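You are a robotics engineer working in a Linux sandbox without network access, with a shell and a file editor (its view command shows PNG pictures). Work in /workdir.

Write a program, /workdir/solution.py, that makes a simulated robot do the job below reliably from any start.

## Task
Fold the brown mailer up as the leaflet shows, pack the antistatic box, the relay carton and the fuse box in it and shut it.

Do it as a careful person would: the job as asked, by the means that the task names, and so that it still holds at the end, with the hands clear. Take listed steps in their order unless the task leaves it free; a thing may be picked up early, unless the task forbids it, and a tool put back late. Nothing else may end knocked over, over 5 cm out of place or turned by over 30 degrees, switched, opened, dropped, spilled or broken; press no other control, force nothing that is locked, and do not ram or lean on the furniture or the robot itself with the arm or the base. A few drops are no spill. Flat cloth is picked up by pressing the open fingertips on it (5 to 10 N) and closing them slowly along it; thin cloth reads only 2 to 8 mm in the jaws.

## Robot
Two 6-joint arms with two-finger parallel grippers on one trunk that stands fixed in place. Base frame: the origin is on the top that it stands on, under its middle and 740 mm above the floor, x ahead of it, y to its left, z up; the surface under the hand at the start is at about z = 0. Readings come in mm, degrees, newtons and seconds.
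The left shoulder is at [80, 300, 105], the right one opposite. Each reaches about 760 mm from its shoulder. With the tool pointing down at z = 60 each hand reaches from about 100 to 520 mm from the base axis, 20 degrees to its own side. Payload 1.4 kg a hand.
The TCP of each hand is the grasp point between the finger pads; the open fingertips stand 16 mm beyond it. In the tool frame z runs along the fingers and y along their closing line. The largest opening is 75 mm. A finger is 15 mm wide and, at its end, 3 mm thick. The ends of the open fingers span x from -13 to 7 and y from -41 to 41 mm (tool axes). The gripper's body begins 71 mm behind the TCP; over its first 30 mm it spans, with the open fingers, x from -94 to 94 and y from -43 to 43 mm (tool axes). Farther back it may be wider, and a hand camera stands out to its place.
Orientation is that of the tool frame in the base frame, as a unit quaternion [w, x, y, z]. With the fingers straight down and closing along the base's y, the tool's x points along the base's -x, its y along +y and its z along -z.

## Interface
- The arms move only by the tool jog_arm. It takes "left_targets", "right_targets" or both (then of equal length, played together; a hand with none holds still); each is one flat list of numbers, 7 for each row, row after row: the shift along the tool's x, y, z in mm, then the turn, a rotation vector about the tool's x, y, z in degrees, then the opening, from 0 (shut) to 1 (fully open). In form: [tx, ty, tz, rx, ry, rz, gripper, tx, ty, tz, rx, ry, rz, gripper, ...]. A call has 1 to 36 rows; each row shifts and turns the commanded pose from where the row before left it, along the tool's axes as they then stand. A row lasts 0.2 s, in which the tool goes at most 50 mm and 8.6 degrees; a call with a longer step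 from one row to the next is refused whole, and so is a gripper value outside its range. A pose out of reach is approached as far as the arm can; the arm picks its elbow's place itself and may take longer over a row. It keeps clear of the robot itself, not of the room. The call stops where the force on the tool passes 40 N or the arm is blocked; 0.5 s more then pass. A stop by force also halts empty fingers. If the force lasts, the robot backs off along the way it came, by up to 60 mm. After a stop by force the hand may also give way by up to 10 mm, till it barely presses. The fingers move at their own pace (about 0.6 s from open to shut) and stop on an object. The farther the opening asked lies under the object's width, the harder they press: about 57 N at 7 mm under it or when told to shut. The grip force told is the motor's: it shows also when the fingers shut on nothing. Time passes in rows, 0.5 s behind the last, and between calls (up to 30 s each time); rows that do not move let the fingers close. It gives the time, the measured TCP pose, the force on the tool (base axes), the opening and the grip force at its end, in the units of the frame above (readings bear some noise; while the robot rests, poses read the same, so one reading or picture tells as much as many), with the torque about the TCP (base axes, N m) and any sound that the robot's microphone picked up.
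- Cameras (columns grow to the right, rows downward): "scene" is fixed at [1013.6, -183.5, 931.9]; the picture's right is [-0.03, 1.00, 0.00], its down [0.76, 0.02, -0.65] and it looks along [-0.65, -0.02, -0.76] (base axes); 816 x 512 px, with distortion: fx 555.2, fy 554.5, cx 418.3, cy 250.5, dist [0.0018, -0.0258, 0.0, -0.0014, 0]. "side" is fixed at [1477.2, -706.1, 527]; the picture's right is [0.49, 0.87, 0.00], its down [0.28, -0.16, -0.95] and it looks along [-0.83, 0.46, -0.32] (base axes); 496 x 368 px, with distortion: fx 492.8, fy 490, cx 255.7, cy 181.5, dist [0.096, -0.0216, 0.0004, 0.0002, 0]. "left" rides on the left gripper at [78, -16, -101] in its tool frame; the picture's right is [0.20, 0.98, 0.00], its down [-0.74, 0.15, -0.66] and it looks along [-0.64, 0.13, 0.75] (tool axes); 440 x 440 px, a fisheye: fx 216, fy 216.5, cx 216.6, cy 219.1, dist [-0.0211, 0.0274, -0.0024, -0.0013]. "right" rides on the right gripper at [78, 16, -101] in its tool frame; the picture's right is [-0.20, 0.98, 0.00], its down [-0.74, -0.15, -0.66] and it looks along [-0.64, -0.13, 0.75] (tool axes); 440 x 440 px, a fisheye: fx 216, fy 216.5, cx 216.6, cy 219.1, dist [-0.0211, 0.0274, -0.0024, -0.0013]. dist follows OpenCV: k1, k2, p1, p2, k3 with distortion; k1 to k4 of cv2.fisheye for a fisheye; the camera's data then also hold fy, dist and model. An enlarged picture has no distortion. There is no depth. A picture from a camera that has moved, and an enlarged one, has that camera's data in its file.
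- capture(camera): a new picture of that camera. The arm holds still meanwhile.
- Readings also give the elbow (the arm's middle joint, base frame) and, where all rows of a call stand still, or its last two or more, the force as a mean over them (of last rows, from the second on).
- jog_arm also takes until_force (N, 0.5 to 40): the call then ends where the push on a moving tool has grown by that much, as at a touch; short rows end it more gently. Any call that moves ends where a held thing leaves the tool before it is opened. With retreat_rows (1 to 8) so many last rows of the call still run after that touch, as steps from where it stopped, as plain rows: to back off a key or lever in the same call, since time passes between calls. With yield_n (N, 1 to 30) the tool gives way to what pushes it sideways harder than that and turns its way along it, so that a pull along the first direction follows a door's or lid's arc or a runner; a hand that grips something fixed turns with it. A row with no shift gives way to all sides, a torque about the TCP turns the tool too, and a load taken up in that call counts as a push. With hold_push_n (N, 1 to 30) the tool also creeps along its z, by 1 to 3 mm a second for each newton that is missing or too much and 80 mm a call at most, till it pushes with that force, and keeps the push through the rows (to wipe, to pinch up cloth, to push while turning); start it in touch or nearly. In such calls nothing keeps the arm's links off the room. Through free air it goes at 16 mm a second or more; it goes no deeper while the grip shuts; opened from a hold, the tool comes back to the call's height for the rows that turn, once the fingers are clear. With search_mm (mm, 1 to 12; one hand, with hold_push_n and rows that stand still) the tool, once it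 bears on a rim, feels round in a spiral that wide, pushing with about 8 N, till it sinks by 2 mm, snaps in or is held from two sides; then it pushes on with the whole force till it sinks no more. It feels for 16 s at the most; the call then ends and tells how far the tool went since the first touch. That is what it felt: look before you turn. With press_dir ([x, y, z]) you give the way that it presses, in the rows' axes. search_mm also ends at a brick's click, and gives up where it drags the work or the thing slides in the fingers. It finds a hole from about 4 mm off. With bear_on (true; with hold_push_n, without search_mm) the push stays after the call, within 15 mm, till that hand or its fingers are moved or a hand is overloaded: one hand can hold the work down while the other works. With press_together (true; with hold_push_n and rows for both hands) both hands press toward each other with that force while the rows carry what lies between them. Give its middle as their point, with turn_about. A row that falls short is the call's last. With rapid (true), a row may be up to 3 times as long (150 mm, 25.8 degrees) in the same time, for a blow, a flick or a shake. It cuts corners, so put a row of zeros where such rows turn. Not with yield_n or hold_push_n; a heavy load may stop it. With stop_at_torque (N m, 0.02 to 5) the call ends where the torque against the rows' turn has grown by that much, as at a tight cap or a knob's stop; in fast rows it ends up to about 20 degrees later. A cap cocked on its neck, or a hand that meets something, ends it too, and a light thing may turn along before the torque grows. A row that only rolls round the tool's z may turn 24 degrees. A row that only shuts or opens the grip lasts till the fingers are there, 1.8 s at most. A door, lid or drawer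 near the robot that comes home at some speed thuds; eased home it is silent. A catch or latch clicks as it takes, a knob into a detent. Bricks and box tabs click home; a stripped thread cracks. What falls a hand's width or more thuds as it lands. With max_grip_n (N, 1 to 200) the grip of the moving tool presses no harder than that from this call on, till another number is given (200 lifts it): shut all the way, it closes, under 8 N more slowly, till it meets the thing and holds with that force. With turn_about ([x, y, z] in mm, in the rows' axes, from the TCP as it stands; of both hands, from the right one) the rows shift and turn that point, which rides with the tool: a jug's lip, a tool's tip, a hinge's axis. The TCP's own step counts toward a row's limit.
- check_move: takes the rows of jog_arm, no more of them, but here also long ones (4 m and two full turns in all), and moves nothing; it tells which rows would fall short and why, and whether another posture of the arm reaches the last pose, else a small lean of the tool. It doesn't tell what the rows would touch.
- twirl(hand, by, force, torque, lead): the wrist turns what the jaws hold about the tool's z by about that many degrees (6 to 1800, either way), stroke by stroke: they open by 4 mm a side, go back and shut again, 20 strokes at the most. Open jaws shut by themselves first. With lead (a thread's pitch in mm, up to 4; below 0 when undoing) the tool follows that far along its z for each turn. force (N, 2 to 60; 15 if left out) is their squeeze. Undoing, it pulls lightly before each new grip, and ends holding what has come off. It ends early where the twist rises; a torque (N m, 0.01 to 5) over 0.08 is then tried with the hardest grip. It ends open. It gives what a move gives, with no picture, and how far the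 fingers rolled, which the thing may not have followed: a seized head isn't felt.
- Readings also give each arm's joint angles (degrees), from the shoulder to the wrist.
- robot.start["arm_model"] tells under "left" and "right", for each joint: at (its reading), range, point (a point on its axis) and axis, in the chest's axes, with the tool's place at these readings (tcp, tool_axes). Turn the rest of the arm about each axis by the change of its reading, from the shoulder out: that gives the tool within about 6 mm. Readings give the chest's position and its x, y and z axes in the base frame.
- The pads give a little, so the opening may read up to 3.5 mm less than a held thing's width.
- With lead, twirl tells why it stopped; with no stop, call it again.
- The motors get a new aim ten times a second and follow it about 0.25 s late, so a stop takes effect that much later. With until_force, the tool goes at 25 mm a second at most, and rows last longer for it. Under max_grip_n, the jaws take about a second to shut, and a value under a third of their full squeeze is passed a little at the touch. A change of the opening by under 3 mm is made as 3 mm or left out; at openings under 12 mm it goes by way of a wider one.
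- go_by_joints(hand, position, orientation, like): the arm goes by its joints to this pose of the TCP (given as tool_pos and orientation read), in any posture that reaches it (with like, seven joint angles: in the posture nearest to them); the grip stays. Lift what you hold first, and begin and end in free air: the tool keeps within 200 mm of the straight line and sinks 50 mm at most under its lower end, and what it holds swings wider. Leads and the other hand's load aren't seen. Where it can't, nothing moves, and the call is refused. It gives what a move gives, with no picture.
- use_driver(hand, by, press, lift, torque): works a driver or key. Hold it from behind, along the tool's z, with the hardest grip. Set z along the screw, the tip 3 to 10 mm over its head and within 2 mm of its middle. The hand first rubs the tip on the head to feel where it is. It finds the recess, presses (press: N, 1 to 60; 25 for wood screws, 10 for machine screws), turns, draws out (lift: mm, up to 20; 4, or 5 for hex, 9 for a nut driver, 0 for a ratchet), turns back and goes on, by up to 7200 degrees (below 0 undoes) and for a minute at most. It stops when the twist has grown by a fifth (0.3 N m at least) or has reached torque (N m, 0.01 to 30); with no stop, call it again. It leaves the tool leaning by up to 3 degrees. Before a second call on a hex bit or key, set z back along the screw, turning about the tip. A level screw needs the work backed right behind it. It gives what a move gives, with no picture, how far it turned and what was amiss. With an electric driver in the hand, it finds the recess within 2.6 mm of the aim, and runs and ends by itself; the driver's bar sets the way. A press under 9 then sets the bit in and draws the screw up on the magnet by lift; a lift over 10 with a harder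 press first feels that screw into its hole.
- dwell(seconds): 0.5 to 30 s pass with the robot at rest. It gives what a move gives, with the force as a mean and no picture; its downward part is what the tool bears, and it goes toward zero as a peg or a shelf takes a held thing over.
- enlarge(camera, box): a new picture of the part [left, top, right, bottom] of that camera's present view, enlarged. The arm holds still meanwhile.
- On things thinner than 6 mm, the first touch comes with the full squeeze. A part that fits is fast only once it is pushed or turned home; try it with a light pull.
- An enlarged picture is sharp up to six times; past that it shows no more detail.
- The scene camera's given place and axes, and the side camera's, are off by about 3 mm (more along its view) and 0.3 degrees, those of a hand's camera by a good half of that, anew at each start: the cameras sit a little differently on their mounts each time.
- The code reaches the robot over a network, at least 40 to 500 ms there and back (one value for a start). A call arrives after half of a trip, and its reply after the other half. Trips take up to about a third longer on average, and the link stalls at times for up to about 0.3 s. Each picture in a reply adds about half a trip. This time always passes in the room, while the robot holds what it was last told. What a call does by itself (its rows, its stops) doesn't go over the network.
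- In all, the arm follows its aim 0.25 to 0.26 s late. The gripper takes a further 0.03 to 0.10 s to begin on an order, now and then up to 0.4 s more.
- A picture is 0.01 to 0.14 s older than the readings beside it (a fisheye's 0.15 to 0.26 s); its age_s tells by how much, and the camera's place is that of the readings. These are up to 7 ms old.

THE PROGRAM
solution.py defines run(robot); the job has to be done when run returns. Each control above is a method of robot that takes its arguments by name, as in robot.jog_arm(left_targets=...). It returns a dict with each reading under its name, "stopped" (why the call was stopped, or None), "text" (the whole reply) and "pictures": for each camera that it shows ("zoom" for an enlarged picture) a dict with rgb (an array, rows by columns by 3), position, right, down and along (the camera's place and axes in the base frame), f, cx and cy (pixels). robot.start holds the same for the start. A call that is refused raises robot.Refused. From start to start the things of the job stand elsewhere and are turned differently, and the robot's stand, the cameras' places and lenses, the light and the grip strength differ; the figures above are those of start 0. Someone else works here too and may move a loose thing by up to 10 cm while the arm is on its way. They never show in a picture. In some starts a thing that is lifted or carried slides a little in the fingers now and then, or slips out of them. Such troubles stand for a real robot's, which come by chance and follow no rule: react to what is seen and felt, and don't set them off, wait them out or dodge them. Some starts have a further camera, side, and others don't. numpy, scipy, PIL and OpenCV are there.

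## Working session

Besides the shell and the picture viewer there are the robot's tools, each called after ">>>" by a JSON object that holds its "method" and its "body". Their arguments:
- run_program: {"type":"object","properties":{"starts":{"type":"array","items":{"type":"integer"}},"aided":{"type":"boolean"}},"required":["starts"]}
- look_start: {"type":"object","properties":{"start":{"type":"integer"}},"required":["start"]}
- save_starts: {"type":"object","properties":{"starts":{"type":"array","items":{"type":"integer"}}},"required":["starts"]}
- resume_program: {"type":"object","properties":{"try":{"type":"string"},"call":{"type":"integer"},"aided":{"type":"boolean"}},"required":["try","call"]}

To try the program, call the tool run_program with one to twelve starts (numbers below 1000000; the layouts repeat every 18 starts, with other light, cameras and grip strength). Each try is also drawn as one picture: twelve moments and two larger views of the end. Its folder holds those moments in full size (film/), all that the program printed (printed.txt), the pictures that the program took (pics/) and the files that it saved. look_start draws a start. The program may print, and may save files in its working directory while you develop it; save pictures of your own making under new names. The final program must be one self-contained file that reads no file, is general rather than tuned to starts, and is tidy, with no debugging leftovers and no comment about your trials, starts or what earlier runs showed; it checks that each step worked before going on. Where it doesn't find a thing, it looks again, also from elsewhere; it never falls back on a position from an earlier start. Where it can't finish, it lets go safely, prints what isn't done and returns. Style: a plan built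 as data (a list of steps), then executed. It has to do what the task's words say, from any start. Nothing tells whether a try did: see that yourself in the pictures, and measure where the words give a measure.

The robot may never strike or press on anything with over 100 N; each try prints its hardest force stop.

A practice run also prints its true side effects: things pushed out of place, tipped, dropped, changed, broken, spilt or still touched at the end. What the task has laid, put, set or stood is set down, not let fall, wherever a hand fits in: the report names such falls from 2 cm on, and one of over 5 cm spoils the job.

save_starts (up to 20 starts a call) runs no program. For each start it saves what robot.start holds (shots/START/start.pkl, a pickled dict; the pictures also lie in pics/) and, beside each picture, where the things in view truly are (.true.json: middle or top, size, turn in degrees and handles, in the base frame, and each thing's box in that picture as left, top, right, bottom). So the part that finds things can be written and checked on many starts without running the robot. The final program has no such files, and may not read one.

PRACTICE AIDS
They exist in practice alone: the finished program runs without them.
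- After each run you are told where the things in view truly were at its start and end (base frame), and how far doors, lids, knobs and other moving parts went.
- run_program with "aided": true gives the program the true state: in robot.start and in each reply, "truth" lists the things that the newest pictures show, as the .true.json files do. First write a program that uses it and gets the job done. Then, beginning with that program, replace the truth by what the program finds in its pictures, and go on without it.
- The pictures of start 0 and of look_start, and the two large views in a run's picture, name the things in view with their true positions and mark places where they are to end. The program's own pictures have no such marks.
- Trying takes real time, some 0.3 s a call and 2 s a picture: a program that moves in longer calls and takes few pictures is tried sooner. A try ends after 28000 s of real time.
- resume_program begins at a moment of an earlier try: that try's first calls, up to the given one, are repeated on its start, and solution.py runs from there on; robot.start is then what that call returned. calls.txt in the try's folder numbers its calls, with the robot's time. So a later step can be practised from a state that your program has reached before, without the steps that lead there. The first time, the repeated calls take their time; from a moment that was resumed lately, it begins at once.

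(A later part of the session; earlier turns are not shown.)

>>> {"method": "run_program", "body": {"starts": [129,130,131,132,133,134,135,136,137,138,139,140], "aided": true}}

```text
start 129: the program ran to its end; ended at 1256 s after 698 calls; force stops 0; side effects: none; picture: runs/076_start129/film.png
truly, at the start (base frame, mm): brown mailer middle [266.0, 218.0, 2.0], turned 19.0 degrees; antistatic box middle [388.0, -221.0, 9.0], turned 47.0 degrees; brown mailer inside top [264.0, 222.0, 3.0], turned 19.0 degrees; relay carton middle [248.0, -111.0, 9.0], turned -56.0 degrees; fuse box middle [347.0, -53.0, 9.0], turned -115.0 degrees; brown mailer right outer wall middle [400.0, 265.0, 2.0], turned to 0.0 degrees (shut 90.0, open 0.0); brown mailer right wall top middle [435.0, 278.0, 2.0], turned to 0.0 degrees (shut 90.0, open 0.0); brown mailer right inner wall middle [470.0, 290.0, 2.0], turned to 0.0 degrees (shut 90.0, open 0.0); brown mailer right back ear middle [360.0, 356.0, 2.0], turned to 0.0 degrees (shut 90.0, open 0.0); brown mailer right front ear middle [426.0, 169.0, 2.0], turned to -0.0 degrees (shut 90.0, open 0.0); brown mailer back wall middle [232.0, 313.0, 2.0], turned to -0.0 degrees (shut 90.0, open 0.0); brown mailer right lid wing middle [314.0, 448.0, 2.0], turned to 0.0 degrees (shut 90.0, open 0.0); brown mailer front wall middle [299.0, 123.0, 2.0], turned to 0.0 degrees (shut 90.0, open 0.0); brown mailer lid middle [199.0, 406.0, 2.0], turned to 0.0 degrees (shut 90.0, open 0.0); brown mailer left back ear middle [105.0, 267.0, 2.0], turned to 0.0 degrees (shut 90.0, open 0.0); brown mailer left outer wall middle [131.0, 171.0, 2.0], turned to 0.0 degrees (shut 90.0, open 0.0)
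truly, at the end (base frame, mm): brown mailer middle [332.0, 40.0, 2.0], turned 80.0 degrees; antistatic box middle [297.0, 22.0, 12.0], turned 77.0 degrees; brown mailer inside top [328.0, 41.0, 3.0], turned 80.0 degrees; relay carton middle [366.0, 82.0, 12.0], turned 78.0 degrees; fuse box middle [354.0, -8.0, 12.0], turned -101.0 degrees; brown mailer right wall top middle [351.0, 144.0, 69.0], turned to 93.3 degrees (shut 90.0, open 0.0); brown mailer left wall top middle [313.0, -63.0, 70.0], turned to 87.1 degrees (shut 90.0, open 0.0); brown mailer right outer wall middle [352.0, 147.0, 36.0], turned to 89.6 degrees (shut 90.0, open 0.0); brown mailer right front ear middle [387.0, 137.0, 35.0], turned to 89.6 degrees (shut 90.0, open 0.0); brown mailer right lid wing middle [349.0, 134.0, 42.0], turned to 93.7 degrees (shut 90.0, open 0.0); brown mailer right inner wall middle [350.0, 140.0, 36.0], turned to 86.1 degrees (shut 90.0, open 0.0); brown mailer left outer wall middle [313.0, -67.0, 36.0], turned to 89.6 degrees (shut 90.0, open 0.0); brown mailer left front ear middle [350.0, -70.0, 35.0], turned to 89.6 degrees (shut 90.0, open 0.0); brown mailer left inner wall middle [314.0, -60.0, 36.0], turned to 92.3 degrees (shut 90.0, open 0.0); brown mailer left lid wing middle [315.0, -53.0, 42.0], turned to 94.3 degrees (shut 90.0, open 0.0); brown mailer right back ear middle [316.0, 150.0, 34.0], turned to 89.6 degrees (shut 90.0, open 0.0)
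truly, parts that move: brown mailer right outer wall turns from 90 (shut) to 0 (open) degrees: 0 at the start, -3.7 to 90.4 on the way, 89.6 at the end; brown mailer right wall top turns from 90 (shut) to 0 (open) degrees: 0 at the start, -1.1 to 98.3 on the way, 93.3 at the end; brown mailer right inner wall turns from 90 (shut) to 0 (open) degrees: 0 at the start, 0 to 113.8 on the way, 86.1 at the end; brown mailer right back ear turns from 90 (shut) to 0 (open) degrees: 0 at the start, -74.7 to 162.5 on the way, 89.6 at the end; brown mailer right front ear turns from 90 (shut) to 0 (open) degrees: -0 at the start, -23.8 to 151.4 on the way, 89.6 at the end; brown mailer back wall turns from 90 (shut) to 0 (open) degrees: -0 at the start, -0.1 to 91.1 on the way, 91.1 at the end; brown mailer right lid wing turns from 90 (shut) to 0 (open) degrees: 0 at the start, -1.5 to 172 on the way, 93.7 at the end; brown mailer front wall turns from 90 (shut) to 0 (open) degrees: 0 at the start, 0 to 145.3 on the way, 89.2 at the end

start 130: the program ran to its end; ended at 1363 s after 673 calls; force stops 0; side effects: none; picture: runs/076_start130/film.png
truly, at the start (base frame, mm): brown mailer middle [147.0, 81.0, 2.0], turned 132.0 degrees; antistatic box middle [575.0, -264.0, 9.0], turned 94.0 degrees; brown mailer inside top [144.0, 79.0, 3.0], turned 132.0 degrees; relay carton middle [347.0, -322.0, 9.0], turned 53.0 degrees; fuse box middle [495.0, -134.0, 9.0], turned -19.0 degrees; brown mailer front wall middle [222.0, 148.0, 2.0], turned to 0.0 degrees (shut 90.0, open 0.0); brown mailer left inner wall middle [291.0, -81.0, 2.0], turned to 0.0 degrees (shut 90.0, open 0.0); brown mailer left front ear middle [311.0, 46.0, 2.0], turned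 to -0.0 degrees (shut 90.0, open 0.0); brown mailer right front ear middle [131.0, 248.0, 2.0], turned to -0.0 degrees (shut 90.0, open 0.0); brown mailer left wall top middle [266.0, -53.0, 2.0], turned to 0.0 degrees (shut 90.0, open 0.0); brown mailer left outer wall middle [241.0, -25.0, 2.0], turned to 0.0 degrees (shut 90.0, open 0.0); brown mailer left back ear middle [162.0, -85.0, 2.0], turned to 0.0 degrees (shut 90.0, open 0.0); brown mailer left lid wing middle [78.0, -143.0, 2.0], turned to 0.0 degrees (shut 90.0, open 0.0); brown mailer right outer wall middle [52.0, 188.0, 2.0], turned to 0.0 degrees (shut 90.0, open 0.0); brown mailer right wall top middle [27.0, 216.0, 2.0], turned to 0.0 degrees (shut 90.0, open 0.0); brown mailer right inner wall middle [3.0, 244.0, 2.0], turned to 0.0 degrees (shut 90.0, open 0.0)
truly, at the end (base frame, mm): brown mailer middle [356.0, -41.0, 2.0], turned 92.0 degrees; antistatic box middle [325.0, -71.0, 12.0], turned 90.0 degrees; brown mailer inside top [352.0, -41.0, 3.0], turned 92.0 degrees; relay carton middle [381.0, 1.0, 12.0], turned 91.0 degrees; fuse box middle [385.0, -90.0, 12.0], turned 92.0 degrees; brown mailer right wall top middle [353.0, 64.0, 69.0], turned to 93.3 degrees (shut 90.0, open 0.0); brown mailer left wall top middle [359.0, -146.0, 69.0], turned to 93.7 degrees (shut 90.0, open 0.0); brown mailer right outer wall middle [353.0, 67.0, 36.0], turned to 89.6 degrees (shut 90.0, open 0.0); brown mailer left outer wall middle [359.0, -150.0, 36.0], turned to 89.6 degrees (shut 90.0, open 0.0); brown mailer right front ear middle [390.0, 65.0, 35.0], turned to 89.6 degrees (shut 90.0, open 0.0); brown mailer left front ear middle [396.0, -145.0, 35.0], turned to 89.6 degrees (shut 90.0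, open 0.0); brown mailer right lid wing middle [353.0, 54.0, 42.0], turned to 93.8 degrees (shut 90.0, open 0.0); brown mailer left lid wing middle [358.0, -137.0, 42.0], turned to 93.3 degrees (shut 90.0, open 0.0); brown mailer right inner wall middle [353.0, 60.0, 36.0], turned to 86.1 degrees (shut 90.0, open 0.0); brown mailer left inner wall middle [359.0, -143.0, 36.0], turned to 85.7 degrees (shut 90.0, open 0.0); brown mailer left back ear middle [323.0, -147.0, 34.0], turned to 89.6 degrees (shut 90.0, open 0.0)
truly, parts that move: brown mailer front wall turns from 90 (shut) to 0 (open) degrees: 0 at the start, 0 to 153.5 on the way, 89.3 at the end; brown mailer left inner wall turns from 90 (shut) to 0 (open) degrees: 0 at the start, 0 to 115.3 on the way, 85.7 at the end; brown mailer left front ear turns from 90 (shut) to 0 (open) degrees: -0 at the start, -51.2 to 152.1 on the way, 89.6 at the end; brown mailer right front ear turns from 90 (shut) to 0 (open) degrees: -0 at the start, -51.2 to 151.8 on the way, 89.6 at the end; brown mailer left wall top turns from 90 (shut) to 0 (open) degrees: 0 at the start, -1.1 to 99.3 on the way, 93.7 at the end; brown mailer left outer wall turns from 90 (shut) to 0 (open) degrees: 0 at the start, -1.8 to 90.4 on the way, 89.6 at the end; brown mailer left back ear turns from 90 (shut) to 0 (open) degrees: 0 at the start, -76.7 to 163.7 on the way, 89.6 at the end; brown mailer left lid wing turns from 90 (shut) to 0 (open) degrees: 0 at the start, -0.6 to 170.5 on the way, 93.3 at the end

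start 131: the program ran to its end; ended at 1133 s after 661 calls; force stops 0; side effects: none; picture: runs/076_start131/film.png
truly, at the start (base frame, mm): brown mailer middle [239.0, -148.0, 2.0], turned 167.0 degrees; antistatic box middle [491.0, -236.0, 11.0], turned -125.0 degrees; brown mailer inside top [238.0, -152.0, 3.0], turned 167.0 degrees; relay carton middle [601.0, -319.0, 9.0], turned 104.0 degrees; fuse box middle [456.0, -353.0, 9.0], turned -32.0 degrees; brown mailer left back ear middle [349.0, -274.0, 2.0], turned to 0.0 degrees (shut 90.0, open 0.0); brown mailer left wall top middle [415.0, -187.0, 2.0], turned to -0.0 degrees (shut 90.0, open 0.0); brown mailer left inner wall middle [451.0, -195.0, 2.0], turned to -0.0 degrees (shut 90.0, open 0.0); brown mailer left lid wing middle [315.0, -370.0, 2.0], turned to 0.0 degrees (shut 90.0, open 0.0); brown mailer left outer wall middle [378.0, -179.0, 2.0], turned to -0.0 degrees (shut 90.0, open 0.0); brown mailer back wall middle [217.0, -246.0, 2.0], turned to 0.0 degrees (shut 90.0, open 0.0); brown mailer lid middle [195.0, -342.0, 2.0], turned to -0.0 degrees (shut 90.0, open 0.0); brown mailer left front ear middle [393.0, -81.0, 2.0], turned to -0.0 degrees (shut 90.0, open 0.0); brown mailer tuck flap middle [174.0, -435.0, 2.0], turned to -0.0 degrees (shut 90.0, open 0.0); brown mailer front wall middle [261.0, -50.0, 2.0], turned to -0.0 degrees (shut 90.0, open 0.0); brown mailer right back ear middle [86.0, -215.0, 2.0], turned to 0.0 degrees (shut 90.0, open 0.0)
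truly, at the end (base frame, mm): brown mailer middle [360.0, -37.0, 2.0], turned 92.0 degrees; antistatic box middle [327.0, -62.0, 12.0], turned -90.0 degrees; brown mailer inside top [356.0, -38.0, 3.0], turned 92.0 degrees; relay carton middle [382.0, 9.0, 12.0], turned -89.0 degrees; fuse box middle [387.0, -82.0, 12.0], turned 92.0 degrees; brown mailer left wall top middle [364.0, -142.0, 69.0], turned to 93.9 degrees (shut 90.0, open 0.0); brown mailer right wall top middle [356.0, 68.0, 69.0], turned to 93.1 degrees (shut 90.0, open 0.0); brown mailer left outer wall middle [364.0, -146.0, 36.0], turned to 89.6 degrees (shut 90.0, open 0.0); brown mailer left front ear middle [401.0, -141.0, 35.0], turned to 89.6 degrees (shut 90.0, open 0.0); brown mailer left lid wing middle [364.0, -133.0, 42.0], turned to 94.0 degrees (shut 90.0, open 0.0); brown mailer left inner wall middle [364.0, -139.0, 36.0], turned to 85.4 degrees (shut 90.0, open 0.0); brown mailer right outer wall middle [356.0, 71.0, 36.0], turned to 89.6 degrees (shut 90.0, open 0.0); brown mailer right front ear middle [393.0, 69.0, 35.0], turned to 89.6 degrees (shut 90.0, open 0.0); brown mailer right lid wing middle [356.0, 59.0, 42.0], turned to 91.8 degrees (shut 90.0, open 0.0); brown mailer right inner wall middle [356.0, 64.0, 36.0], turned to 86.3 degrees (shut 90.0, open 0.0); brown mailer left back ear middle [328.0, -144.0, 34.0], turned to 89.6 degrees (shut 90.0, open 0.0)
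truly, parts that move: brown mailer left back ear turns from 90 (shut) to 0 (open) degrees: 0 at the start, -68.1 to 172 on the way, 89.6 at the end; brown mailer left wall top turns from 90 (shut) to 0 (open) degrees: -0 at the start, -1.3 to 99.5 on the way, 93.9 at the end; brown mailer left inner wall turns from 90 (shut) to 0 (open) degrees: -0 at the start, -0 to 113.3 on the way, 85.4 at the end; brown mailer left lid wing turns from 90 (shut) to 0 (open) degrees: 0 at the start, -2 to 172 on the way, 94 at the end; brown mailer left outer wall turns from 90 (shut) to 0 (open) degrees: -0 at the start, -4.4 to 90.4 on the way, 89.6 at the end; brown mailer back wall turns from 90 (shut) to 0 (open) degrees: 0 at the start, -0.1 to 91.1 on the way, 91.1 at the end; brown mailer lid turns from 90 (shut) to 0 (open) degrees: -0 at the start, -40.8 to 90.9 on the way, 90.9 at the end; brown mailer left front ear turns from 90 (shut) to 0 (open) degrees: -0 at the start, -74 to 149.3 on the way, 89.6 at the end

start 132: the program ran to its end; ended at 1250 s after 659 calls; force stops 1, the hardest at 40 N; side effects: none; picture: runs/076_start132/film.png
truly, at the start (base frame, mm): brown mailer middle [278.0, 157.0, 2.0], turned 114.0 degrees; antistatic box middle [199.0, -180.0, 9.0], turned -79.0 degrees; brown mailer inside top [274.0, 156.0, 3.0], turned 114.0 degrees; relay carton middle [355.0, -259.0, 9.0], turned 39.0 degrees; fuse box middle [290.0, -140.0, 9.0], turned 115.0 degrees; brown mailer right front ear middle [315.0, 321.0, 2.0], turned to -0.0 degrees (shut 90.0, open 0.0); brown mailer front wall middle [370.0, 198.0, 2.0], turned to 0.0 degrees (shut 90.0, open 0.0); brown mailer right outer wall middle [221.0, 288.0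, 2.0], turned to 0.0 degrees (shut 90.0, open 0.0); brown mailer right wall top middle [206.0, 322.0, 2.0], turned to 0.0 degrees (shut 90.0, open 0.0); brown mailer right inner wall middle [191.0, 356.0, 2.0], turned to 0.0 degrees (shut 90.0, open 0.0); brown mailer left front ear middle [423.0, 73.0, 2.0], turned to -0.0 degrees (shut 90.0, open 0.0); brown mailer left inner wall middle [364.0, -41.0, 2.0], turned to 0.0 degrees (shut 90.0, open 0.0); brown mailer right back ear middle [133.0, 242.0, 2.0], turned to 0.0 degrees (shut 90.0, open 0.0); brown mailer left outer wall middle [335.0, 27.0, 2.0], turned to 0.0 degrees (shut 90.0, open 0.0); brown mailer back wall middle [185.0, 117.0, 2.0], turned to -0.0 degrees (shut 90.0, open 0.0); brown mailer left wall top middle [349.0, -7.0, 2.0], turned to 0.0 degrees (shut 90.0, open 0.0)
truly, at the end (base frame, mm): brown mailer middle [370.0, 35.0, 2.0], turned 90.0 degrees; antistatic box middle [340.0, 10.0, 12.0], turned 89.0 degrees; brown mailer inside top [366.0, 35.0, 3.0], turned 90.0 degrees; relay carton middle [397.0, 79.0, 12.0], turned 90.0 degrees; fuse box middle [399.0, -14.0, 12.0], turned -89.0 degrees; brown mailer right wall top middle [370.0, 140.0, 69.0], turned to 93.8 degrees (shut 90.0, open 0.0); brown mailer left wall top middle [371.0, -70.0, 69.0], turned to 93.0 degrees (shut 90.0, open 0.0); brown mailer right outer wall middle [370.0, 144.0, 36.0], turned to 89.6 degrees (shut 90.0, open 0.0); brown mailer right front ear middle [407.0, 141.0, 35.0], turned to 89.6 degrees (shut 90.0, open 0.0); brown mailer left outer wall middle [371.0, -73.0, 36.0], turned to 89.6 degrees (shut 90.0, open 0.0); brown mailer right lid wing middle [370.0, 130.0, 42.0], turned to 94.4 degrees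 (shut 90.0, open 0.0); brown mailer left front ear middle [407.0, -70.0, 35.0], turned to 89.6 degrees (shut 90.0, open 0.0); brown mailer right inner wall middle [370.0, 137.0, 36.0], turned to 85.6 degrees (shut 90.0, open 0.0); brown mailer left lid wing middle [370.0, -61.0, 42.0], turned to 91.6 degrees (shut 90.0, open 0.0); brown mailer left inner wall middle [371.0, -66.0, 36.0], turned to 86.4 degrees (shut 90.0, open 0.0); brown mailer right back ear middle [334.0, 140.0, 34.0], turned to 89.6 degrees (shut 90.0, open 0.0)
truly, parts that move: brown mailer right front ear turns from 90 (shut) to 0 (open) degrees: -0 at the start, -32.5 to 153.1 on the way, 89.6 at the end; brown mailer front wall turns from 90 (shut) to 0 (open) degrees: 0 at the start, 0 to 148.4 on the way, 89.3 at the end; brown mailer right outer wall turns from 90 (shut) to 0 (open) degrees: 0 at the start, -0.1 to 90.4 on the way, 89.6 at the end; brown mailer right wall top turns from 90 (shut) to 0 (open) degrees: 0 at the start, -1.1 to 99.2 on the way, 93.8 at the end; brown mailer right inner wall turns from 90 (shut) to 0 (open) degrees: 0 at the start, 0 to 110.5 on the way, 85.6 at the end; brown mailer left front ear turns from 90 (shut) to 0 (open) degrees: -0 at the start, -32.5 to 160 on the way, 89.6 at the end; brown mailer left inner wall turns from 90 (shut) to 0 (open) degrees: 0 at the start, 0 to 117 on the way, 86.4 at the end; brown mailer right back ear turns from 90 (shut) to 0 (open) degrees: 0 at the start, -75.1 to 160.6 on the way, 89.6 at the end

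start 133: the program ran to its end; ended at 517 s after 295 calls; force stops 0; side effects: none; picture: runs/076_start133/film.png
truly, at the start (base frame, mm): brown mailer middle [257.0, 270.0, 2.0], turned 100.0 degrees; antistatic box middle [412.0, -245.0, 9.0], turned -63.0 degrees; brown mailer inside top [253.0, 269.0, 3.0], turned 100.0 degrees; relay carton middle [153.0, 25.0, 9.0], turned 96.0 degrees; fuse box middle [302.0, -254.0, 9.0], turned 50.0 degrees; brown mailer front wall middle [355.0, 288.0, 2.0], turned to 0.0 degrees (shut 90.0, open 0.0); brown mailer right front ear middle [330.0, 420.0, 2.0], turned to -0.0 degrees (shut 90.0, open 0.0); brown mailer left front ear middle [378.0, 155.0, 2.0], turned to -0.0 degrees (shut 90.0, open 0.0); brown mailer right outer wall middle [231.0, 410.0, 2.0], turned to 0.0 degrees (shut 90.0, open 0.0); brown mailer left outer wall middle [282.0, 130.0, 2.0], turned to 0.0 degrees (shut 90.0, open 0.0); brown mailer right wall top middle [225.0, 447.0, 2.0], turned to 0.0 degrees (shut 90.0, open 0.0); brown mailer left wall top middle [289.0, 93.0, 2.0], turned to 0.0 degrees (shut 90.0, open 0.0); brown mailer back wall middle [158.0, 252.0, 2.0], turned to -0.0 degrees (shut 90.0, open 0.0); brown mailer right inner wall middle [218.0, 483.0, 2.0], turned to 0.0 degrees (shut 90.0, open 0.0); brown mailer left inner wall middle [295.0, 57.0, 2.0], turned to 0.0 degrees (shut 90.0, open 0.0); brown mailer right back ear middle [135.0, 385.0, 2.0], turned to 0.0 degrees (shut 90.0, open 0.0)
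truly, at the end (base frame, mm): brown mailer middle [297.0, 23.0, 2.0], turned 82.0 degrees; antistatic box middle [284.0, -332.0, 9.0], turned 15.0 degrees; brown mailer inside top [293.0, 23.0, 3.0], turned 82.0 degrees; relay carton middle [391.0, -332.0, 9.0], turned -16.0 degrees; fuse box middle [249.0, -265.0, 9.0], turned 59.0 degrees; brown mailer right lid wing middle [209.0, 159.0, 128.0], turned to 0.1 degrees (shut 90.0, open 0.0); brown mailer left lid wing middle [176.0, -84.0, 129.0], turned to 6.3 degrees (shut 90.0, open 0.0); brown mailer right inner wall middle [328.0, 237.0, 2.0], turned to 0.3 degrees (shut 90.0, open 0.0); brown mailer left inner wall middle [265.0, -192.0, 2.0], turned to 0.2 degrees (shut 90.0, open 0.0); brown mailer right wall top middle [323.0, 201.0, 2.0], turned to 0.1 degrees (shut 90.0, open 0.0); brown mailer left wall top middle [271.0, -155.0, 2.0], turned to 0.2 degrees (shut 90.0, open 0.0); brown mailer right outer wall middle [317.0, 164.0, 2.0], turned to 0.0 degrees (shut 90.0, open 0.0); brown mailer left outer wall middle [276.0, -118.0, 2.0], turned to 0.1 degrees (shut 90.0, open 0.0); brown mailer left front ear middle [375.0, -125.0, 9.0], turned to 0.6 degrees (shut 90.0, open 0.0); brown mailer right front ear middle [414.0, 142.0, 9.0], turned to 0.8 degrees (shut 90.0, open 0.0); brown mailer right back ear middle [229.0, 164.0, 31.0], turned to -31.6 degrees (shut 90.0, open 0.0)
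truly, parts that move: brown mailer front wall turns from 90 (shut) to 0 (open) degrees: 0 at the start, 0 to 41.1 on the way, 11.9 at the end; brown mailer right front ear turns from 90 (shut) to 0 (open) degrees: -0 at the start, -0 to 1.4 on the way, 0.8 at the end; brown mailer left front ear turns from 90 (shut) to 0 (open) degrees: -0 at the start, -0 to 0.8 on the way, 0.6 at the end; brown mailer right outer wall turns from 90 (shut) to 0 (open) degrees: 0 at the start, -3.8 to 1.3 on the way, 0 at the end; brown mailer left outer wall turns from 90 (shut) to 0 (open) degrees: 0 at the start, 0 to 0.8 on the way, 0.1 at the end; brown mailer right wall top turns from 90 (shut) to 0 (open) degrees: 0 at the start, -0.1 to 9 on the way, 0.1 at the end; brown mailer left wall top turns from 90 (shut) to 0 (open) degrees: 0 at the start, -0.4 to 0.3 on the way, 0.2 at the end; brown mailer back wall turns from 90 (shut) to 0 (open) degrees: -0 at the start, -0.1 to 82.8 on the way, 80.8 at the end

start 134: the program ran to its end; ended at 1062 s after 619 calls; force stops 0; side effects: none; picture: runs/076_start134/film.png
truly, at the start (base frame, mm): brown mailer middle [223.0, 63.0, 2.0], turned 151.0 degrees; antistatic box middle [576.0, -244.0, 9.0], turned 97.0 degrees; brown mailer inside top [221.0, 60.0, 3.0], turned 151.0 degrees; relay carton middle [347.0, -275.0, 9.0], turned 178.0 degrees; fuse box middle [465.0, -422.0, 9.0], turned 119.0 degrees; brown mailer front wall middle [271.0, 151.0, 2.0], turned to 0.0 degrees (shut 90.0, open 0.0); brown mailer left lid wing middle [233.0, -172.0, 2.0], turned to 0.0 degrees (shut 90.0, open 0.0); brown mailer left front ear middle [389.0, 85.0, 2.0], turned to -0.0 degrees (shut 90.0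, open 0.0); brown mailer left back ear middle [293.0, -89.0, 2.0], turned to 0.0 degrees (shut 90.0, open 0.0); brown mailer right front ear middle [153.0, 215.0, 2.0], turned to -0.0 degrees (shut 90.0, open 0.0); brown mailer left inner wall middle [412.0, -42.0, 2.0], turned to 0.0 degrees (shut 90.0, open 0.0); brown mailer left wall top middle [380.0, -24.0, 2.0], turned to 0.0 degrees (shut 90.0, open 0.0); brown mailer left outer wall middle [347.0, -6.0, 2.0], turned to 0.0 degrees (shut 90.0, open 0.0); brown mailer lid middle [126.0, -112.0, 2.0], turned to -0.0 degrees (shut 90.0, open 0.0); brown mailer tuck flap middle [80.0, -195.0, 2.0], turned to -0.0 degrees (shut 90.0, open 0.0); brown mailer right outer wall middle [98.0, 132.0, 2.0], turned to 0.0 degrees (shut 90.0, open 0.0)
truly, at the end (base frame, mm): brown mailer middle [357.0, -28.0, 2.0], turned 93.0 degrees; antistatic box middle [326.0, -61.0, 12.0], turned -90.0 degrees; brown mailer inside top [353.0, -29.0, 3.0], turned 93.0 degrees; relay carton middle [382.0, 8.0, 12.0], turned -87.0 degrees; fuse box middle [386.0, -78.0, 12.0], turned -88.0 degrees; brown mailer right wall top middle [353.0, 77.0, 69.0], turned to 92.5 degrees (shut 90.0, open 0.0); brown mailer left wall top middle [362.0, -134.0, 69.0], turned to 94.1 degrees (shut 90.0, open 0.0); brown mailer right outer wall middle [352.0, 80.0, 36.0], turned to 89.6 degrees (shut 90.0, open 0.0); brown mailer left outer wall middle [362.0, -137.0, 36.0], turned to 89.6 degrees (shut 90.0, open 0.0); brown mailer right front ear middle [389.0, 78.0, 35.0], turned to 89.6 degrees (shut 90.0, open 0.0); brown mailer left front ear middle [399.0, -132.0, 35.0], turned to 89.6 degrees (shut 90.0, open 0.0); brown mailer right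 lid wing middle [353.0, 68.0, 42.0], turned to 91.7 degrees (shut 90.0, open 0.0); brown mailer left lid wing middle [362.0, -125.0, 42.0], turned to 91.7 degrees (shut 90.0, open 0.0); brown mailer right inner wall middle [353.0, 73.0, 36.0], turned to 86.9 degrees (shut 90.0, open 0.0); brown mailer left inner wall middle [362.0, -130.0, 36.0], turned to 85.2 degrees (shut 90.0, open 0.0); brown mailer left back ear middle [326.0, -135.0, 34.0], turned to 89.6 degrees (shut 90.0, open 0.0)
truly, parts that move: brown mailer front wall turns from 90 (shut) to 0 (open) degrees: 0 at the start, 0 to 160.9 on the way, 89.2 at the end; brown mailer left lid wing turns from 90 (shut) to 0 (open) degrees: 0 at the start, -0.3 to 168.6 on the way, 91.7 at the end; brown mailer left front ear turns from 90 (shut) to 0 (open) degrees: -0 at the start, -76.7 to 151.8 on the way, 89.6 at the end; brown mailer left back ear turns from 90 (shut) to 0 (open) degrees: 0 at the start, -76.2 to 161.1 on the way, 89.6 at the end; brown mailer right front ear turns from 90 (shut) to 0 (open) degrees: -0 at the start, -76.7 to 151.6 on the way, 89.6 at the end; brown mailer left inner wall turns from 90 (shut) to 0 (open) degrees: 0 at the start, 0 to 109.3 on the way, 85.2 at the end; brown mailer left wall top turns from 90 (shut) to 0 (open) degrees: 0 at the start, -2 to 98.4 on the way, 94.1 at the end; brown mailer left outer wall turns from 90 (shut) to 0 (open) degrees: 0 at the start, -2.5 to 90.4 on the way, 89.6 at the end

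start 135: the program ran to its end; ended at 1126 s after 637 calls; force stops 0; side effects: none; picture: runs/076_start135/film.png
truly, at the start (base frame, mm): brown mailer middle [282.0, 44.0, 2.0], turned 131.0 degrees; antistatic box middle [542.0, -207.0, 9.0], turned -95.0 degrees; brown mailer inside top [279.0, 42.0, 3.0], turned 131.0 degrees; relay carton middle [662.0, -416.0, 9.0], turned 52.0 degrees; fuse box middle [406.0, -393.0, 9.0], turned 75.0 degrees; brown mailer right front ear middle [269.0, 211.0, 2.0], turned to -0.0 degrees (shut 90.0, open 0.0); brown mailer left inner wall middle [424.0, -120.0, 2.0], turned to 0.0 degrees (shut 90.0, open 0.0); brown mailer front wall middle [358.0, 110.0, 2.0], turned to 0.0 degrees (shut 90.0, open 0.0); brown mailer left back ear middle [296.0, -123.0, 2.0], turned to 0.0 degrees (shut 90.0, open 0.0); brown mailer left wall top middle [400.0, -92.0, 2.0], turned to 0.0 degrees (shut 90.0, open 0.0); brown mailer left lid wing middle [211.0, -180.0, 2.0], turned to 0.0 degrees (shut 90.0, open 0.0); brown mailer left outer wall middle [376.0, -64.0, 2.0], turned to 0.0 degrees (shut 90.0, open 0.0); brown mailer right outer wall middle [189.0, 152.0, 2.0], turned to 0.0 degrees (shut 90.0, open 0.0); brown mailer right wall top middle [165.0, 180.0, 2.0], turned to 0.0 degrees (shut 90.0, open 0.0); brown mailer right inner wall middle [141.0, 208.0, 2.0], turned to 0.0 degrees (shut 90.0, open 0.0); brown mailer left front ear middle [446.0, 7.0, 2.0], turned to -0.0 degrees (shut 90.0, open 0.0)
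truly, at the end (base frame, mm): brown mailer middle [348.0, -39.0, 2.0], turned 88.0 degrees; antistatic box middle [315.0, -63.0, 12.0], turned -94.0 degrees; brown mailer inside top [344.0, -39.0, 3.0], turned 88.0 degrees; relay carton middle [376.0, 10.0, 12.0], turned 88.0 degrees; fuse box middle [377.0, -83.0, 12.0], turned -92.0 degrees; brown mailer left wall top middle [345.0, -144.0, 69.0], turned to 93.9 degrees (shut 90.0, open 0.0); brown mailer right wall top middle [352.0, 66.0, 70.0], turned to 89.2 degrees (shut 90.0, open 0.0); brown mailer left outer wall middle [345.0, -147.0, 36.0], turned to 89.6 degrees (shut 90.0, open 0.0); brown mailer right outer wall middle [352.0, 70.0, 36.0], turned to 89.6 degrees (shut 90.0, open 0.0); brown mailer right front ear middle [389.0, 65.0, 35.0], turned to 89.6 degrees (shut 90.0, open 0.0); brown mailer left front ear middle [381.0, -145.0, 35.0], turned to 89.6 degrees (shut 90.0, open 0.0); brown mailer left lid wing middle [345.0, -135.0, 42.0], turned to 91.5 degrees (shut 90.0, open 0.0); brown mailer right lid wing middle [352.0, 58.0, 42.0], turned to 91.5 degrees (shut 90.0, open 0.0); brown mailer left inner wall middle [345.0, -140.0, 36.0], turned to 85.5 degrees (shut 90.0, open 0.0); brown mailer right inner wall middle [352.0, 63.0, 36.0], turned to 90.1 degrees (shut 90.0, open 0.0); brown mailer left back ear middle [309.0, -142.0, 34.0], turned to 89.6 degrees (shut 90.0, open 0.0)
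truly, parts that move: brown mailer right front ear turns from 90 (shut) to 0 (open) degrees: -0 at the start, -26 to 163.5 on the way, 89.6 at the end; brown mailer left inner wall turns from 90 (shut) to 0 (open) degrees: 0 at the start, 0 to 113.1 on the way, 85.5 at the end; brown mailer front wall turns from 90 (shut) to 0 (open) degrees: 0 at the start, 0 to 146.1 on the way, 89.3 at the end; brown mailer left back ear turns from 90 (shut) to 0 (open) degrees: 0 at the start, -73.7 to 165.2 on the way, 89.6 at the end; brown mailer left wall top turns from 90 (shut) to 0 (open) degrees: 0 at the start, -1.1 to 98.3 on the way, 93.9 at the end; brown mailer left lid wing turns from 90 (shut) to 0 (open) degrees: 0 at the start, -0.9 to 167.7 on the way, 91.5 at the end; brown mailer left outer wall turns from 90 (shut) to 0 (open) degrees: 0 at the start, -5 to 90.4 on the way, 89.6 at the end; brown mailer right outer wall turns from 90 (shut) to 0 (open) degrees: 0 at the start, 0 to 90.9 on the way, 89.6 at the end

start 136: the program ran to its end; ended at 1305 s after 642 calls; force stops 0; side effects: none; picture: runs/076_start136/film.png
truly, at the start (base frame, mm): brown mailer middle [416.0, 293.0, 2.0], turned 112.0 degrees; antistatic box middle [242.0, -125.0, 9.0], turned -152.0 degrees; brown mailer inside top [412.0, 292.0, 3.0], turned 112.0 degrees; relay carton middle [389.0, -13.0, 9.0], turned 56.0 degrees; fuse box middle [422.0, -124.0, 9.0], turned -157.0 degrees; brown mailer back wall middle [323.0, 256.0, 2.0], turned to -0.0 degrees (shut 90.0, open 0.0); brown mailer front wall middle [509.0, 330.0, 2.0], turned to 0.0 degrees (shut 90.0, open 0.0); brown mailer right outer wall middle [364.0, 425.0, 2.0], turned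 to 0.0 degrees (shut 90.0, open 0.0); brown mailer right back ear middle [274.0, 382.0, 2.0], turned to 0.0 degrees (shut 90.0, open 0.0); brown mailer left outer wall middle [469.0, 161.0, 2.0], turned to 0.0 degrees (shut 90.0, open 0.0); brown mailer left back ear middle [374.0, 131.0, 2.0], turned to 0.0 degrees (shut 90.0, open 0.0); brown mailer right front ear middle [459.0, 455.0, 2.0], turned to -0.0 degrees (shut 90.0, open 0.0); brown mailer right wall top middle [350.0, 460.0, 2.0], turned to 0.0 degrees (shut 90.0, open 0.0); brown mailer lid middle [231.0, 220.0, 2.0], turned to -0.0 degrees (shut 90.0, open 0.0); brown mailer left front ear middle [558.0, 204.0, 2.0], turned to -0.0 degrees (shut 90.0, open 0.0); brown mailer left wall top middle [482.0, 126.0, 2.0], turned to 0.0 degrees (shut 90.0, open 0.0)
truly, at the end (base frame, mm): brown mailer middle [351.0, 41.0, 2.0], turned 89.0 degrees; antistatic box middle [319.0, 18.0, 12.0], turned -92.0 degrees; relay carton middle [374.0, 90.0, 12.0], turned 90.0 degrees; fuse box middle [382.0, 2.0, 12.0], turned -91.0 degrees; brown mailer right wall top middle [352.0, 146.0, 69.0], turned to 93.7 degrees (shut 90.0, open 0.0); brown mailer left wall top middle [350.0, -64.0, 69.0], turned to 92.3 degrees (shut 90.0, open 0.0); brown mailer right outer wall middle [352.0, 150.0, 36.0], turned to 89.6 degrees (shut 90.0, open 0.0); brown mailer right front ear middle [389.0, 146.0, 35.0], turned to 89.6 degrees (shut 90.0, open 0.0); brown mailer left outer wall middle [350.0, -67.0, 36.0], turned to 89.6 degrees (shut 90.0, open 0.0); brown mailer right lid wing middle [352.0, 137.0, 42.0], turned to 93.2 degrees (shut 90.0, open 0.0); brown mailer left front ear middle [387.0, -64.0, 35.0], turned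 to 89.6 degrees (shut 90.0, open 0.0); brown mailer right inner wall middle [352.0, 143.0, 36.0], turned to 85.7 degrees (shut 90.0, open 0.0); brown mailer left lid wing middle [350.0, -55.0, 42.0], turned to 92.2 degrees (shut 90.0, open 0.0); brown mailer left inner wall middle [350.0, -60.0, 36.0], turned to 87.1 degrees (shut 90.0, open 0.0); brown mailer right back ear middle [316.0, 147.0, 34.0], turned to 89.6 degrees (shut 90.0, open 0.0); brown mailer left back ear middle [314.0, -63.0, 34.0], turned to 89.6 degrees (shut 90.0, open 0.0)
truly, parts that move: brown mailer back wall turns from 90 (shut) to 0 (open) degrees: -0 at the start, -0.1 to 91.1 on the way, 91.1 at the end; brown mailer front wall turns from 90 (shut) to 0 (open) degrees: 0 at the start, 0 to 158.8 on the way, 89.3 at the end; brown mailer right outer wall turns from 90 (shut) to 0 (open) degrees: 0 at the start, -2.7 to 90.4 on the way, 89.6 at the end; brown mailer right back ear turns from 90 (shut) to 0 (open) degrees: 0 at the start, -75.2 to 163.6 on the way, 89.6 at the end; brown mailer left outer wall turns from 90 (shut) to 0 (open) degrees: 0 at the start, -0.1 to 90.4 on the way, 89.6 at the end; brown mailer left back ear turns from 90 (shut) to 0 (open) degrees: 0 at the start, -75.2 to 172 on the way, 89.6 at the end; brown mailer right front ear turns from 90 (shut) to 0 (open) degrees: -0 at the start, -69.1 to 151.8 on the way, 89.6 at the end; brown mailer right wall top turns from 90 (shut) to 0 (open) degrees: 0 at the start, -1.2 to 99.3 on the way, 93.7 at the end

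start 137: the program ran to its end; ended at 1328 s after 675 calls; force stops 0; side effects: none; picture: runs/076_start137/film.png
truly, at the start (base frame, mm): brown mailer middle [226.0, 36.0, 2.0], turned 128.0 degrees; antistatic box middle [261.0, -257.0, 9.0], turned -96.0 degrees; brown mailer inside top [223.0, 33.0, 3.0], turned 128.0 degrees; relay carton middle [509.0, -117.0, 9.0], turned -80.0 degrees; fuse box middle [600.0, -184.0, 9.0], turned -46.0 degrees; brown mailer left inner wall middle [360.0, -135.0, 2.0], turned to 0.0 degrees (shut 90.0, open 0.0); brown mailer right front ear middle [221.0, 203.0, 2.0], turned to -0.0 degrees (shut 90.0, open 0.0); brown mailer left wall top middle [337.0, -106.0, 2.0], turned to 0.0 degrees (shut 90.0, open 0.0); brown mailer front wall middle [305.0, 98.0, 2.0], turned to 0.0 degrees (shut 90.0, open 0.0); brown mailer left back ear middle [231.0, -132.0, 2.0], turned to 0.0 degrees (shut 90.0, open 0.0); brown mailer left outer wall middle [314.0, -76.0, 2.0], turned to 0.0 degrees (shut 90.0, open 0.0); brown mailer left lid wing middle [144.0, -184.0, 2.0], turned to 0.0 degrees (shut 90.0, open 0.0); brown mailer left front ear middle [388.0, -9.0, 2.0], turned to -0.0 degrees (shut 90.0, open 0.0); brown mailer right outer wall middle [139.0, 148.0, 2.0], turned to 0.0 degrees (shut 90.0, open 0.0); brown mailer right wall top middle [115.0, 178.0, 2.0], turned to 0.0 degrees (shut 90.0, open 0.0); brown mailer right inner wall middle [93.0, 207.0, 2.0], turned to 0.0 degrees (shut 90.0, open 0.0)
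truly, at the end (base frame, mm): brown mailer middle [356.0, -40.0, 2.0], turned 91.0 degrees; antistatic box middle [326.0, -75.0, 12.0], turned 90.0 degrees; brown mailer inside top [352.0, -40.0, 3.0], turned 91.0 degrees; relay carton middle [381.0, -2.0, 12.0], turned -88.0 degrees; fuse box middle [387.0, -85.0, 12.0], turned 92.0 degrees; brown mailer left wall top middle [358.0, -145.0, 69.0], turned to 94.0 degrees (shut 90.0, open 0.0); brown mailer right wall top middle [353.0, 66.0, 70.0], turned to 90.5 degrees (shut 90.0, open 0.0); brown mailer left outer wall middle [358.0, -148.0, 36.0], turned to 89.6 degrees (shut 90.0, open 0.0); brown mailer right outer wall middle [353.0, 69.0, 36.0], turned to 89.6 degrees (shut 90.0, open 0.0); brown mailer left front ear middle [395.0, -144.0, 35.0], turned to 89.6 degrees (shut 90.0, open 0.0); brown mailer left lid wing middle [358.0, -136.0, 42.0], turned to 92.3 degrees (shut 90.0, open 0.0); brown mailer right front ear middle [390.0, 66.0, 35.0], turned to 89.6 degrees (shut 90.0, open 0.0); brown mailer left inner wall middle [358.0, -141.0, 36.0], turned to 85.4 degrees (shut 90.0, open 0.0); brown mailer right lid wing middle [353.0, 56.0, 42.0], turned to 92.7 degrees (shut 90.0, open 0.0); brown mailer right inner wall middle [353.0, 62.0, 36.0], turned to 88.9 degrees (shut 90.0, open 0.0); brown mailer left back ear middle [322.0, -146.0, 34.0], turned to 89.6 degrees (shut 90.0, open 0.0)
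truly, parts that move: brown mailer left inner wall turns from 90 (shut) to 0 (open) degrees: 0 at the start, 0 to 114.9 on the way, 85.4 at the end; brown mailer right front ear turns from 90 (shut) to 0 (open) degrees: -0 at the start, -24.3 to 163 on the way, 89.6 at the end; brown mailer left wall top turns from 90 (shut) to 0 (open) degrees: 0 at the start, -2.8 to 98.4 on the way, 94 at the end; brown mailer front wall turns from 90 (shut) to 0 (open) degrees: 0 at the start, 0 to 145.5 on the way, 89.3 at the end; brown mailer left back ear turns from 90 (shut) to 0 (open) degrees: 0 at the start, -75.6 to 159.7 on the way, 89.6 at the end; brown mailer left outer wall turns from 90 (shut) to 0 (open) degrees: 0 at the start, -3.9 to 90.4 on the way, 89.6 at the end; brown mailer left lid wing turns from 90 (shut) to 0 (open) degrees: 0 at the start, -0.9 to 168.6 on the way, 92.3 at the end; brown mailer left front ear turns from 90 (shut) to 0 (open) degrees: -0 at the start, -24.3 to 152.8 on the way, 89.6 at the end

start 138: the program ran to its end; ended at 1243 s after 697 calls; force stops 0; side effects: none; picture: runs/076_start138/film.png
truly, at the start (base frame, mm): brown mailer middle [252.0, 260.0, 2.0], turned 111.0 degrees; antistatic box middle [365.0, -238.0, 9.0], turned 41.0 degrees; brown mailer inside top [249.0, 258.0, 3.0], turned 111.0 degrees; relay carton middle [203.0, -43.0, 9.0], turned -28.0 degrees; fuse box middle [346.0, -79.0, 9.0], turned 20.0 degrees; brown mailer front wall middle [346.0, 296.0, 2.0], turned to 0.0 degrees (shut 90.0, open 0.0); brown mailer left front ear middle [394.0, 170.0, 2.0], turned to -0.0 degrees (shut 90.0, open 0.0); brown mailer right front ear middle [296.0, 421.0, 2.0], turned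 to -0.0 degrees (shut 90.0, open 0.0); brown mailer left outer wall middle [304.0, 127.0, 2.0], turned to 0.0 degrees (shut 90.0, open 0.0); brown mailer right outer wall middle [201.0, 392.0, 2.0], turned to 0.0 degrees (shut 90.0, open 0.0); brown mailer left wall top middle [318.0, 92.0, 2.0], turned to 0.0 degrees (shut 90.0, open 0.0); brown mailer left inner wall middle [331.0, 58.0, 2.0], turned to 0.0 degrees (shut 90.0, open 0.0); brown mailer right wall top middle [187.0, 427.0, 2.0], turned to 0.0 degrees (shut 90.0, open 0.0); brown mailer back wall middle [159.0, 223.0, 2.0], turned to -0.0 degrees (shut 90.0, open 0.0); brown mailer left back ear middle [209.0, 98.0, 2.0], turned to 0.0 degrees (shut 90.0, open 0.0); brown mailer right inner wall middle [174.0, 462.0, 2.0], turned to 0.0 degrees (shut 90.0, open 0.0)
truly, at the end (base frame, mm): brown mailer middle [364.0, 41.0, 2.0], turned 90.0 degrees; antistatic box middle [332.0, 21.0, 12.0], turned 86.0 degrees; brown mailer inside top [360.0, 41.0, 3.0], turned 90.0 degrees; relay carton middle [391.0, 85.0, 12.0], turned 91.0 degrees; fuse box middle [388.0, -5.0, 12.0], turned 88.0 degrees; brown mailer right wall top middle [363.0, 146.0, 69.0], turned to 94.0 degrees (shut 90.0, open 0.0); brown mailer left wall top middle [365.0, -64.0, 69.0], turned to 91.3 degrees (shut 90.0, open 0.0); brown mailer right outer wall middle [363.0, 150.0, 36.0], turned to 89.6 degrees (shut 90.0, open 0.0); brown mailer right front ear middle [400.0, 147.0, 35.0], turned to 89.6 degrees (shut 90.0, open 0.0); brown mailer left outer wall middle [365.0, -67.0, 36.0], turned to 89.6 degrees (shut 90.0, open 0.0); brown mailer right lid wing middle [363.0, 137.0, 42.0], turned to 92.0 degrees (shut 90.0, open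 0.0); brown mailer left front ear middle [402.0, -64.0, 35.0], turned to 89.6 degrees (shut 90.0, open 0.0); brown mailer right inner wall middle [363.0, 143.0, 36.0], turned to 85.3 degrees (shut 90.0, open 0.0); brown mailer left lid wing middle [365.0, -54.0, 42.0], turned to 93.6 degrees (shut 90.0, open 0.0); brown mailer left inner wall middle [365.0, -60.0, 36.0], turned to 88.1 degrees (shut 90.0, open 0.0); brown mailer right back ear middle [328.0, 146.0, 34.0], turned to 89.6 degrees (shut 90.0, open 0.0)
truly, parts that move: brown mailer front wall turns from 90 (shut) to 0 (open) degrees: 0 at the start, 0 to 148.2 on the way, 89.2 at the end; brown mailer left front ear turns from 90 (shut) to 0 (open) degrees: -0 at the start, -31.6 to 160.1 on the way, 89.6 at the end; brown mailer right front ear turns from 90 (shut) to 0 (open) degrees: -0 at the start, -31.6 to 151.8 on the way, 89.6 at the end; brown mailer left outer wall turns from 90 (shut) to 0 (open) degrees: 0 at the start, -0.1 to 90.5 on the way, 89.6 at the end; brown mailer right outer wall turns from 90 (shut) to 0 (open) degrees: 0 at the start, -0.6 to 90.4 on the way, 89.6 at the end; brown mailer left wall top turns from 90 (shut) to 0 (open) degrees: 0 at the start, -1.4 to 98.9 on the way, 91.3 at the end; brown mailer left inner wall turns from 90 (shut) to 0 (open) degrees: 0 at the start, 0 to 115.3 on the way, 88.1 at the end; brown mailer right wall top turns from 90 (shut) to 0 (open) degrees: 0 at the start, -1.8 to 98.9 on the way, 94 at the end

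start 139: the program ran to its end; ended at 1108 s after 625 calls; force stops 0; side effects: none; picture: runs/076_start139/film.png
truly, at the start (base frame, mm): brown mailer middle [255.0, 81.0, 2.0], turned 139.0 degrees; antistatic box middle [314.0, -328.0, 9.0], turned -46.0 degrees; brown mailer inside top [253.0, 78.0, 3.0], turned 139.0 degrees; relay carton middle [568.0, -166.0, 9.0], turned -147.0 degrees; fuse box middle [408.0, -397.0, 9.0], turned -17.0 degrees; brown mailer front wall middle [321.0, 156.0, 2.0], turned to 0.0 degrees (shut 90.0, open 0.0); brown mailer right front ear middle [219.0, 244.0, 2.0], turned to 0.0 degrees (shut 90.0, open 0.0); brown mailer left front ear middle [422.0, 67.0, 2.0], turned to 0.0 degrees (shut 90.0, open 0.0); brown mailer left lid wing middle [216.0, -151.0, 2.0], turned to 0.0 degrees (shut 90.0, open 0.0); brown mailer left inner wall middle [418.0, -62.0, 2.0], turned to 0.0 degrees (shut 90.0, open 0.0); brown mailer left back ear middle [292.0, -83.0, 2.0], turned to 0.0 degrees (shut 90.0, open 0.0); brown mailer left wall top middle [391.0, -38.0, 2.0], turned to 0.0 degrees (shut 90.0, open 0.0); brown mailer right outer wall middle [148.0, 174.0, 2.0], turned to 0.0 degrees (shut 90.0, open 0.0); brown mailer left outer wall middle [363.0, -13.0, 2.0], turned to 0.0 degrees (shut 90.0, open 0.0); brown mailer right wall top middle [120.0, 199.0, 2.0], turned to 0.0 degrees (shut 90.0, open 0.0); brown mailer right inner wall middle [92.0, 223.0, 2.0], turned to 0.0 degrees (shut 90.0, open 0.0)
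truly, at the end (base frame, mm): brown mailer middle [350.0, -28.0, 2.0], turned 92.0 degrees; antistatic box middle [322.0, -58.0, 12.0], turned 90.0 degrees; brown mailer inside top [346.0, -28.0, 3.0], turned 92.0 degrees; relay carton middle [376.0, 12.0, 12.0], turned -87.0 degrees; fuse box middle [382.0, -71.0, 12.0], turned 92.0 degrees; brown mailer left wall top middle [354.0, -133.0, 69.0], turned to 93.5 degrees (shut 90.0, open 0.0); brown mailer right wall top middle [345.0, 77.0, 69.0], turned to 92.7 degrees (shut 90.0, open 0.0); brown mailer left outer wall middle [354.0, -136.0, 36.0], turned to 89.6 degrees (shut 90.0, open 0.0); brown mailer left front ear middle [390.0, -132.0, 35.0], turned to 89.6 degrees (shut 90.0, open 0.0); brown mailer right outer wall middle [345.0, 80.0, 36.0], turned to 89.6 degrees (shut 90.0, open 0.0); brown mailer left lid wing middle [353.0, -124.0, 42.0], turned to 91.4 degrees (shut 90.0, open 0.0); brown mailer right front ear middle [382.0, 79.0, 35.0], turned to 89.6 degrees (shut 90.0, open 0.0); brown mailer left inner wall middle [353.0, -129.0, 36.0], turned to 85.9 degrees (shut 90.0, open 0.0); brown mailer right lid wing middle [346.0, 67.0, 42.0], turned to 94.7 degrees (shut 90.0, open 0.0); brown mailer right inner wall middle [346.0, 73.0, 36.0], turned to 86.7 degrees (shut 90.0, open 0.0); brown mailer left back ear middle [318.0, -134.0, 34.0], turned to 89.6 degrees (shut 90.0, open 0.0)
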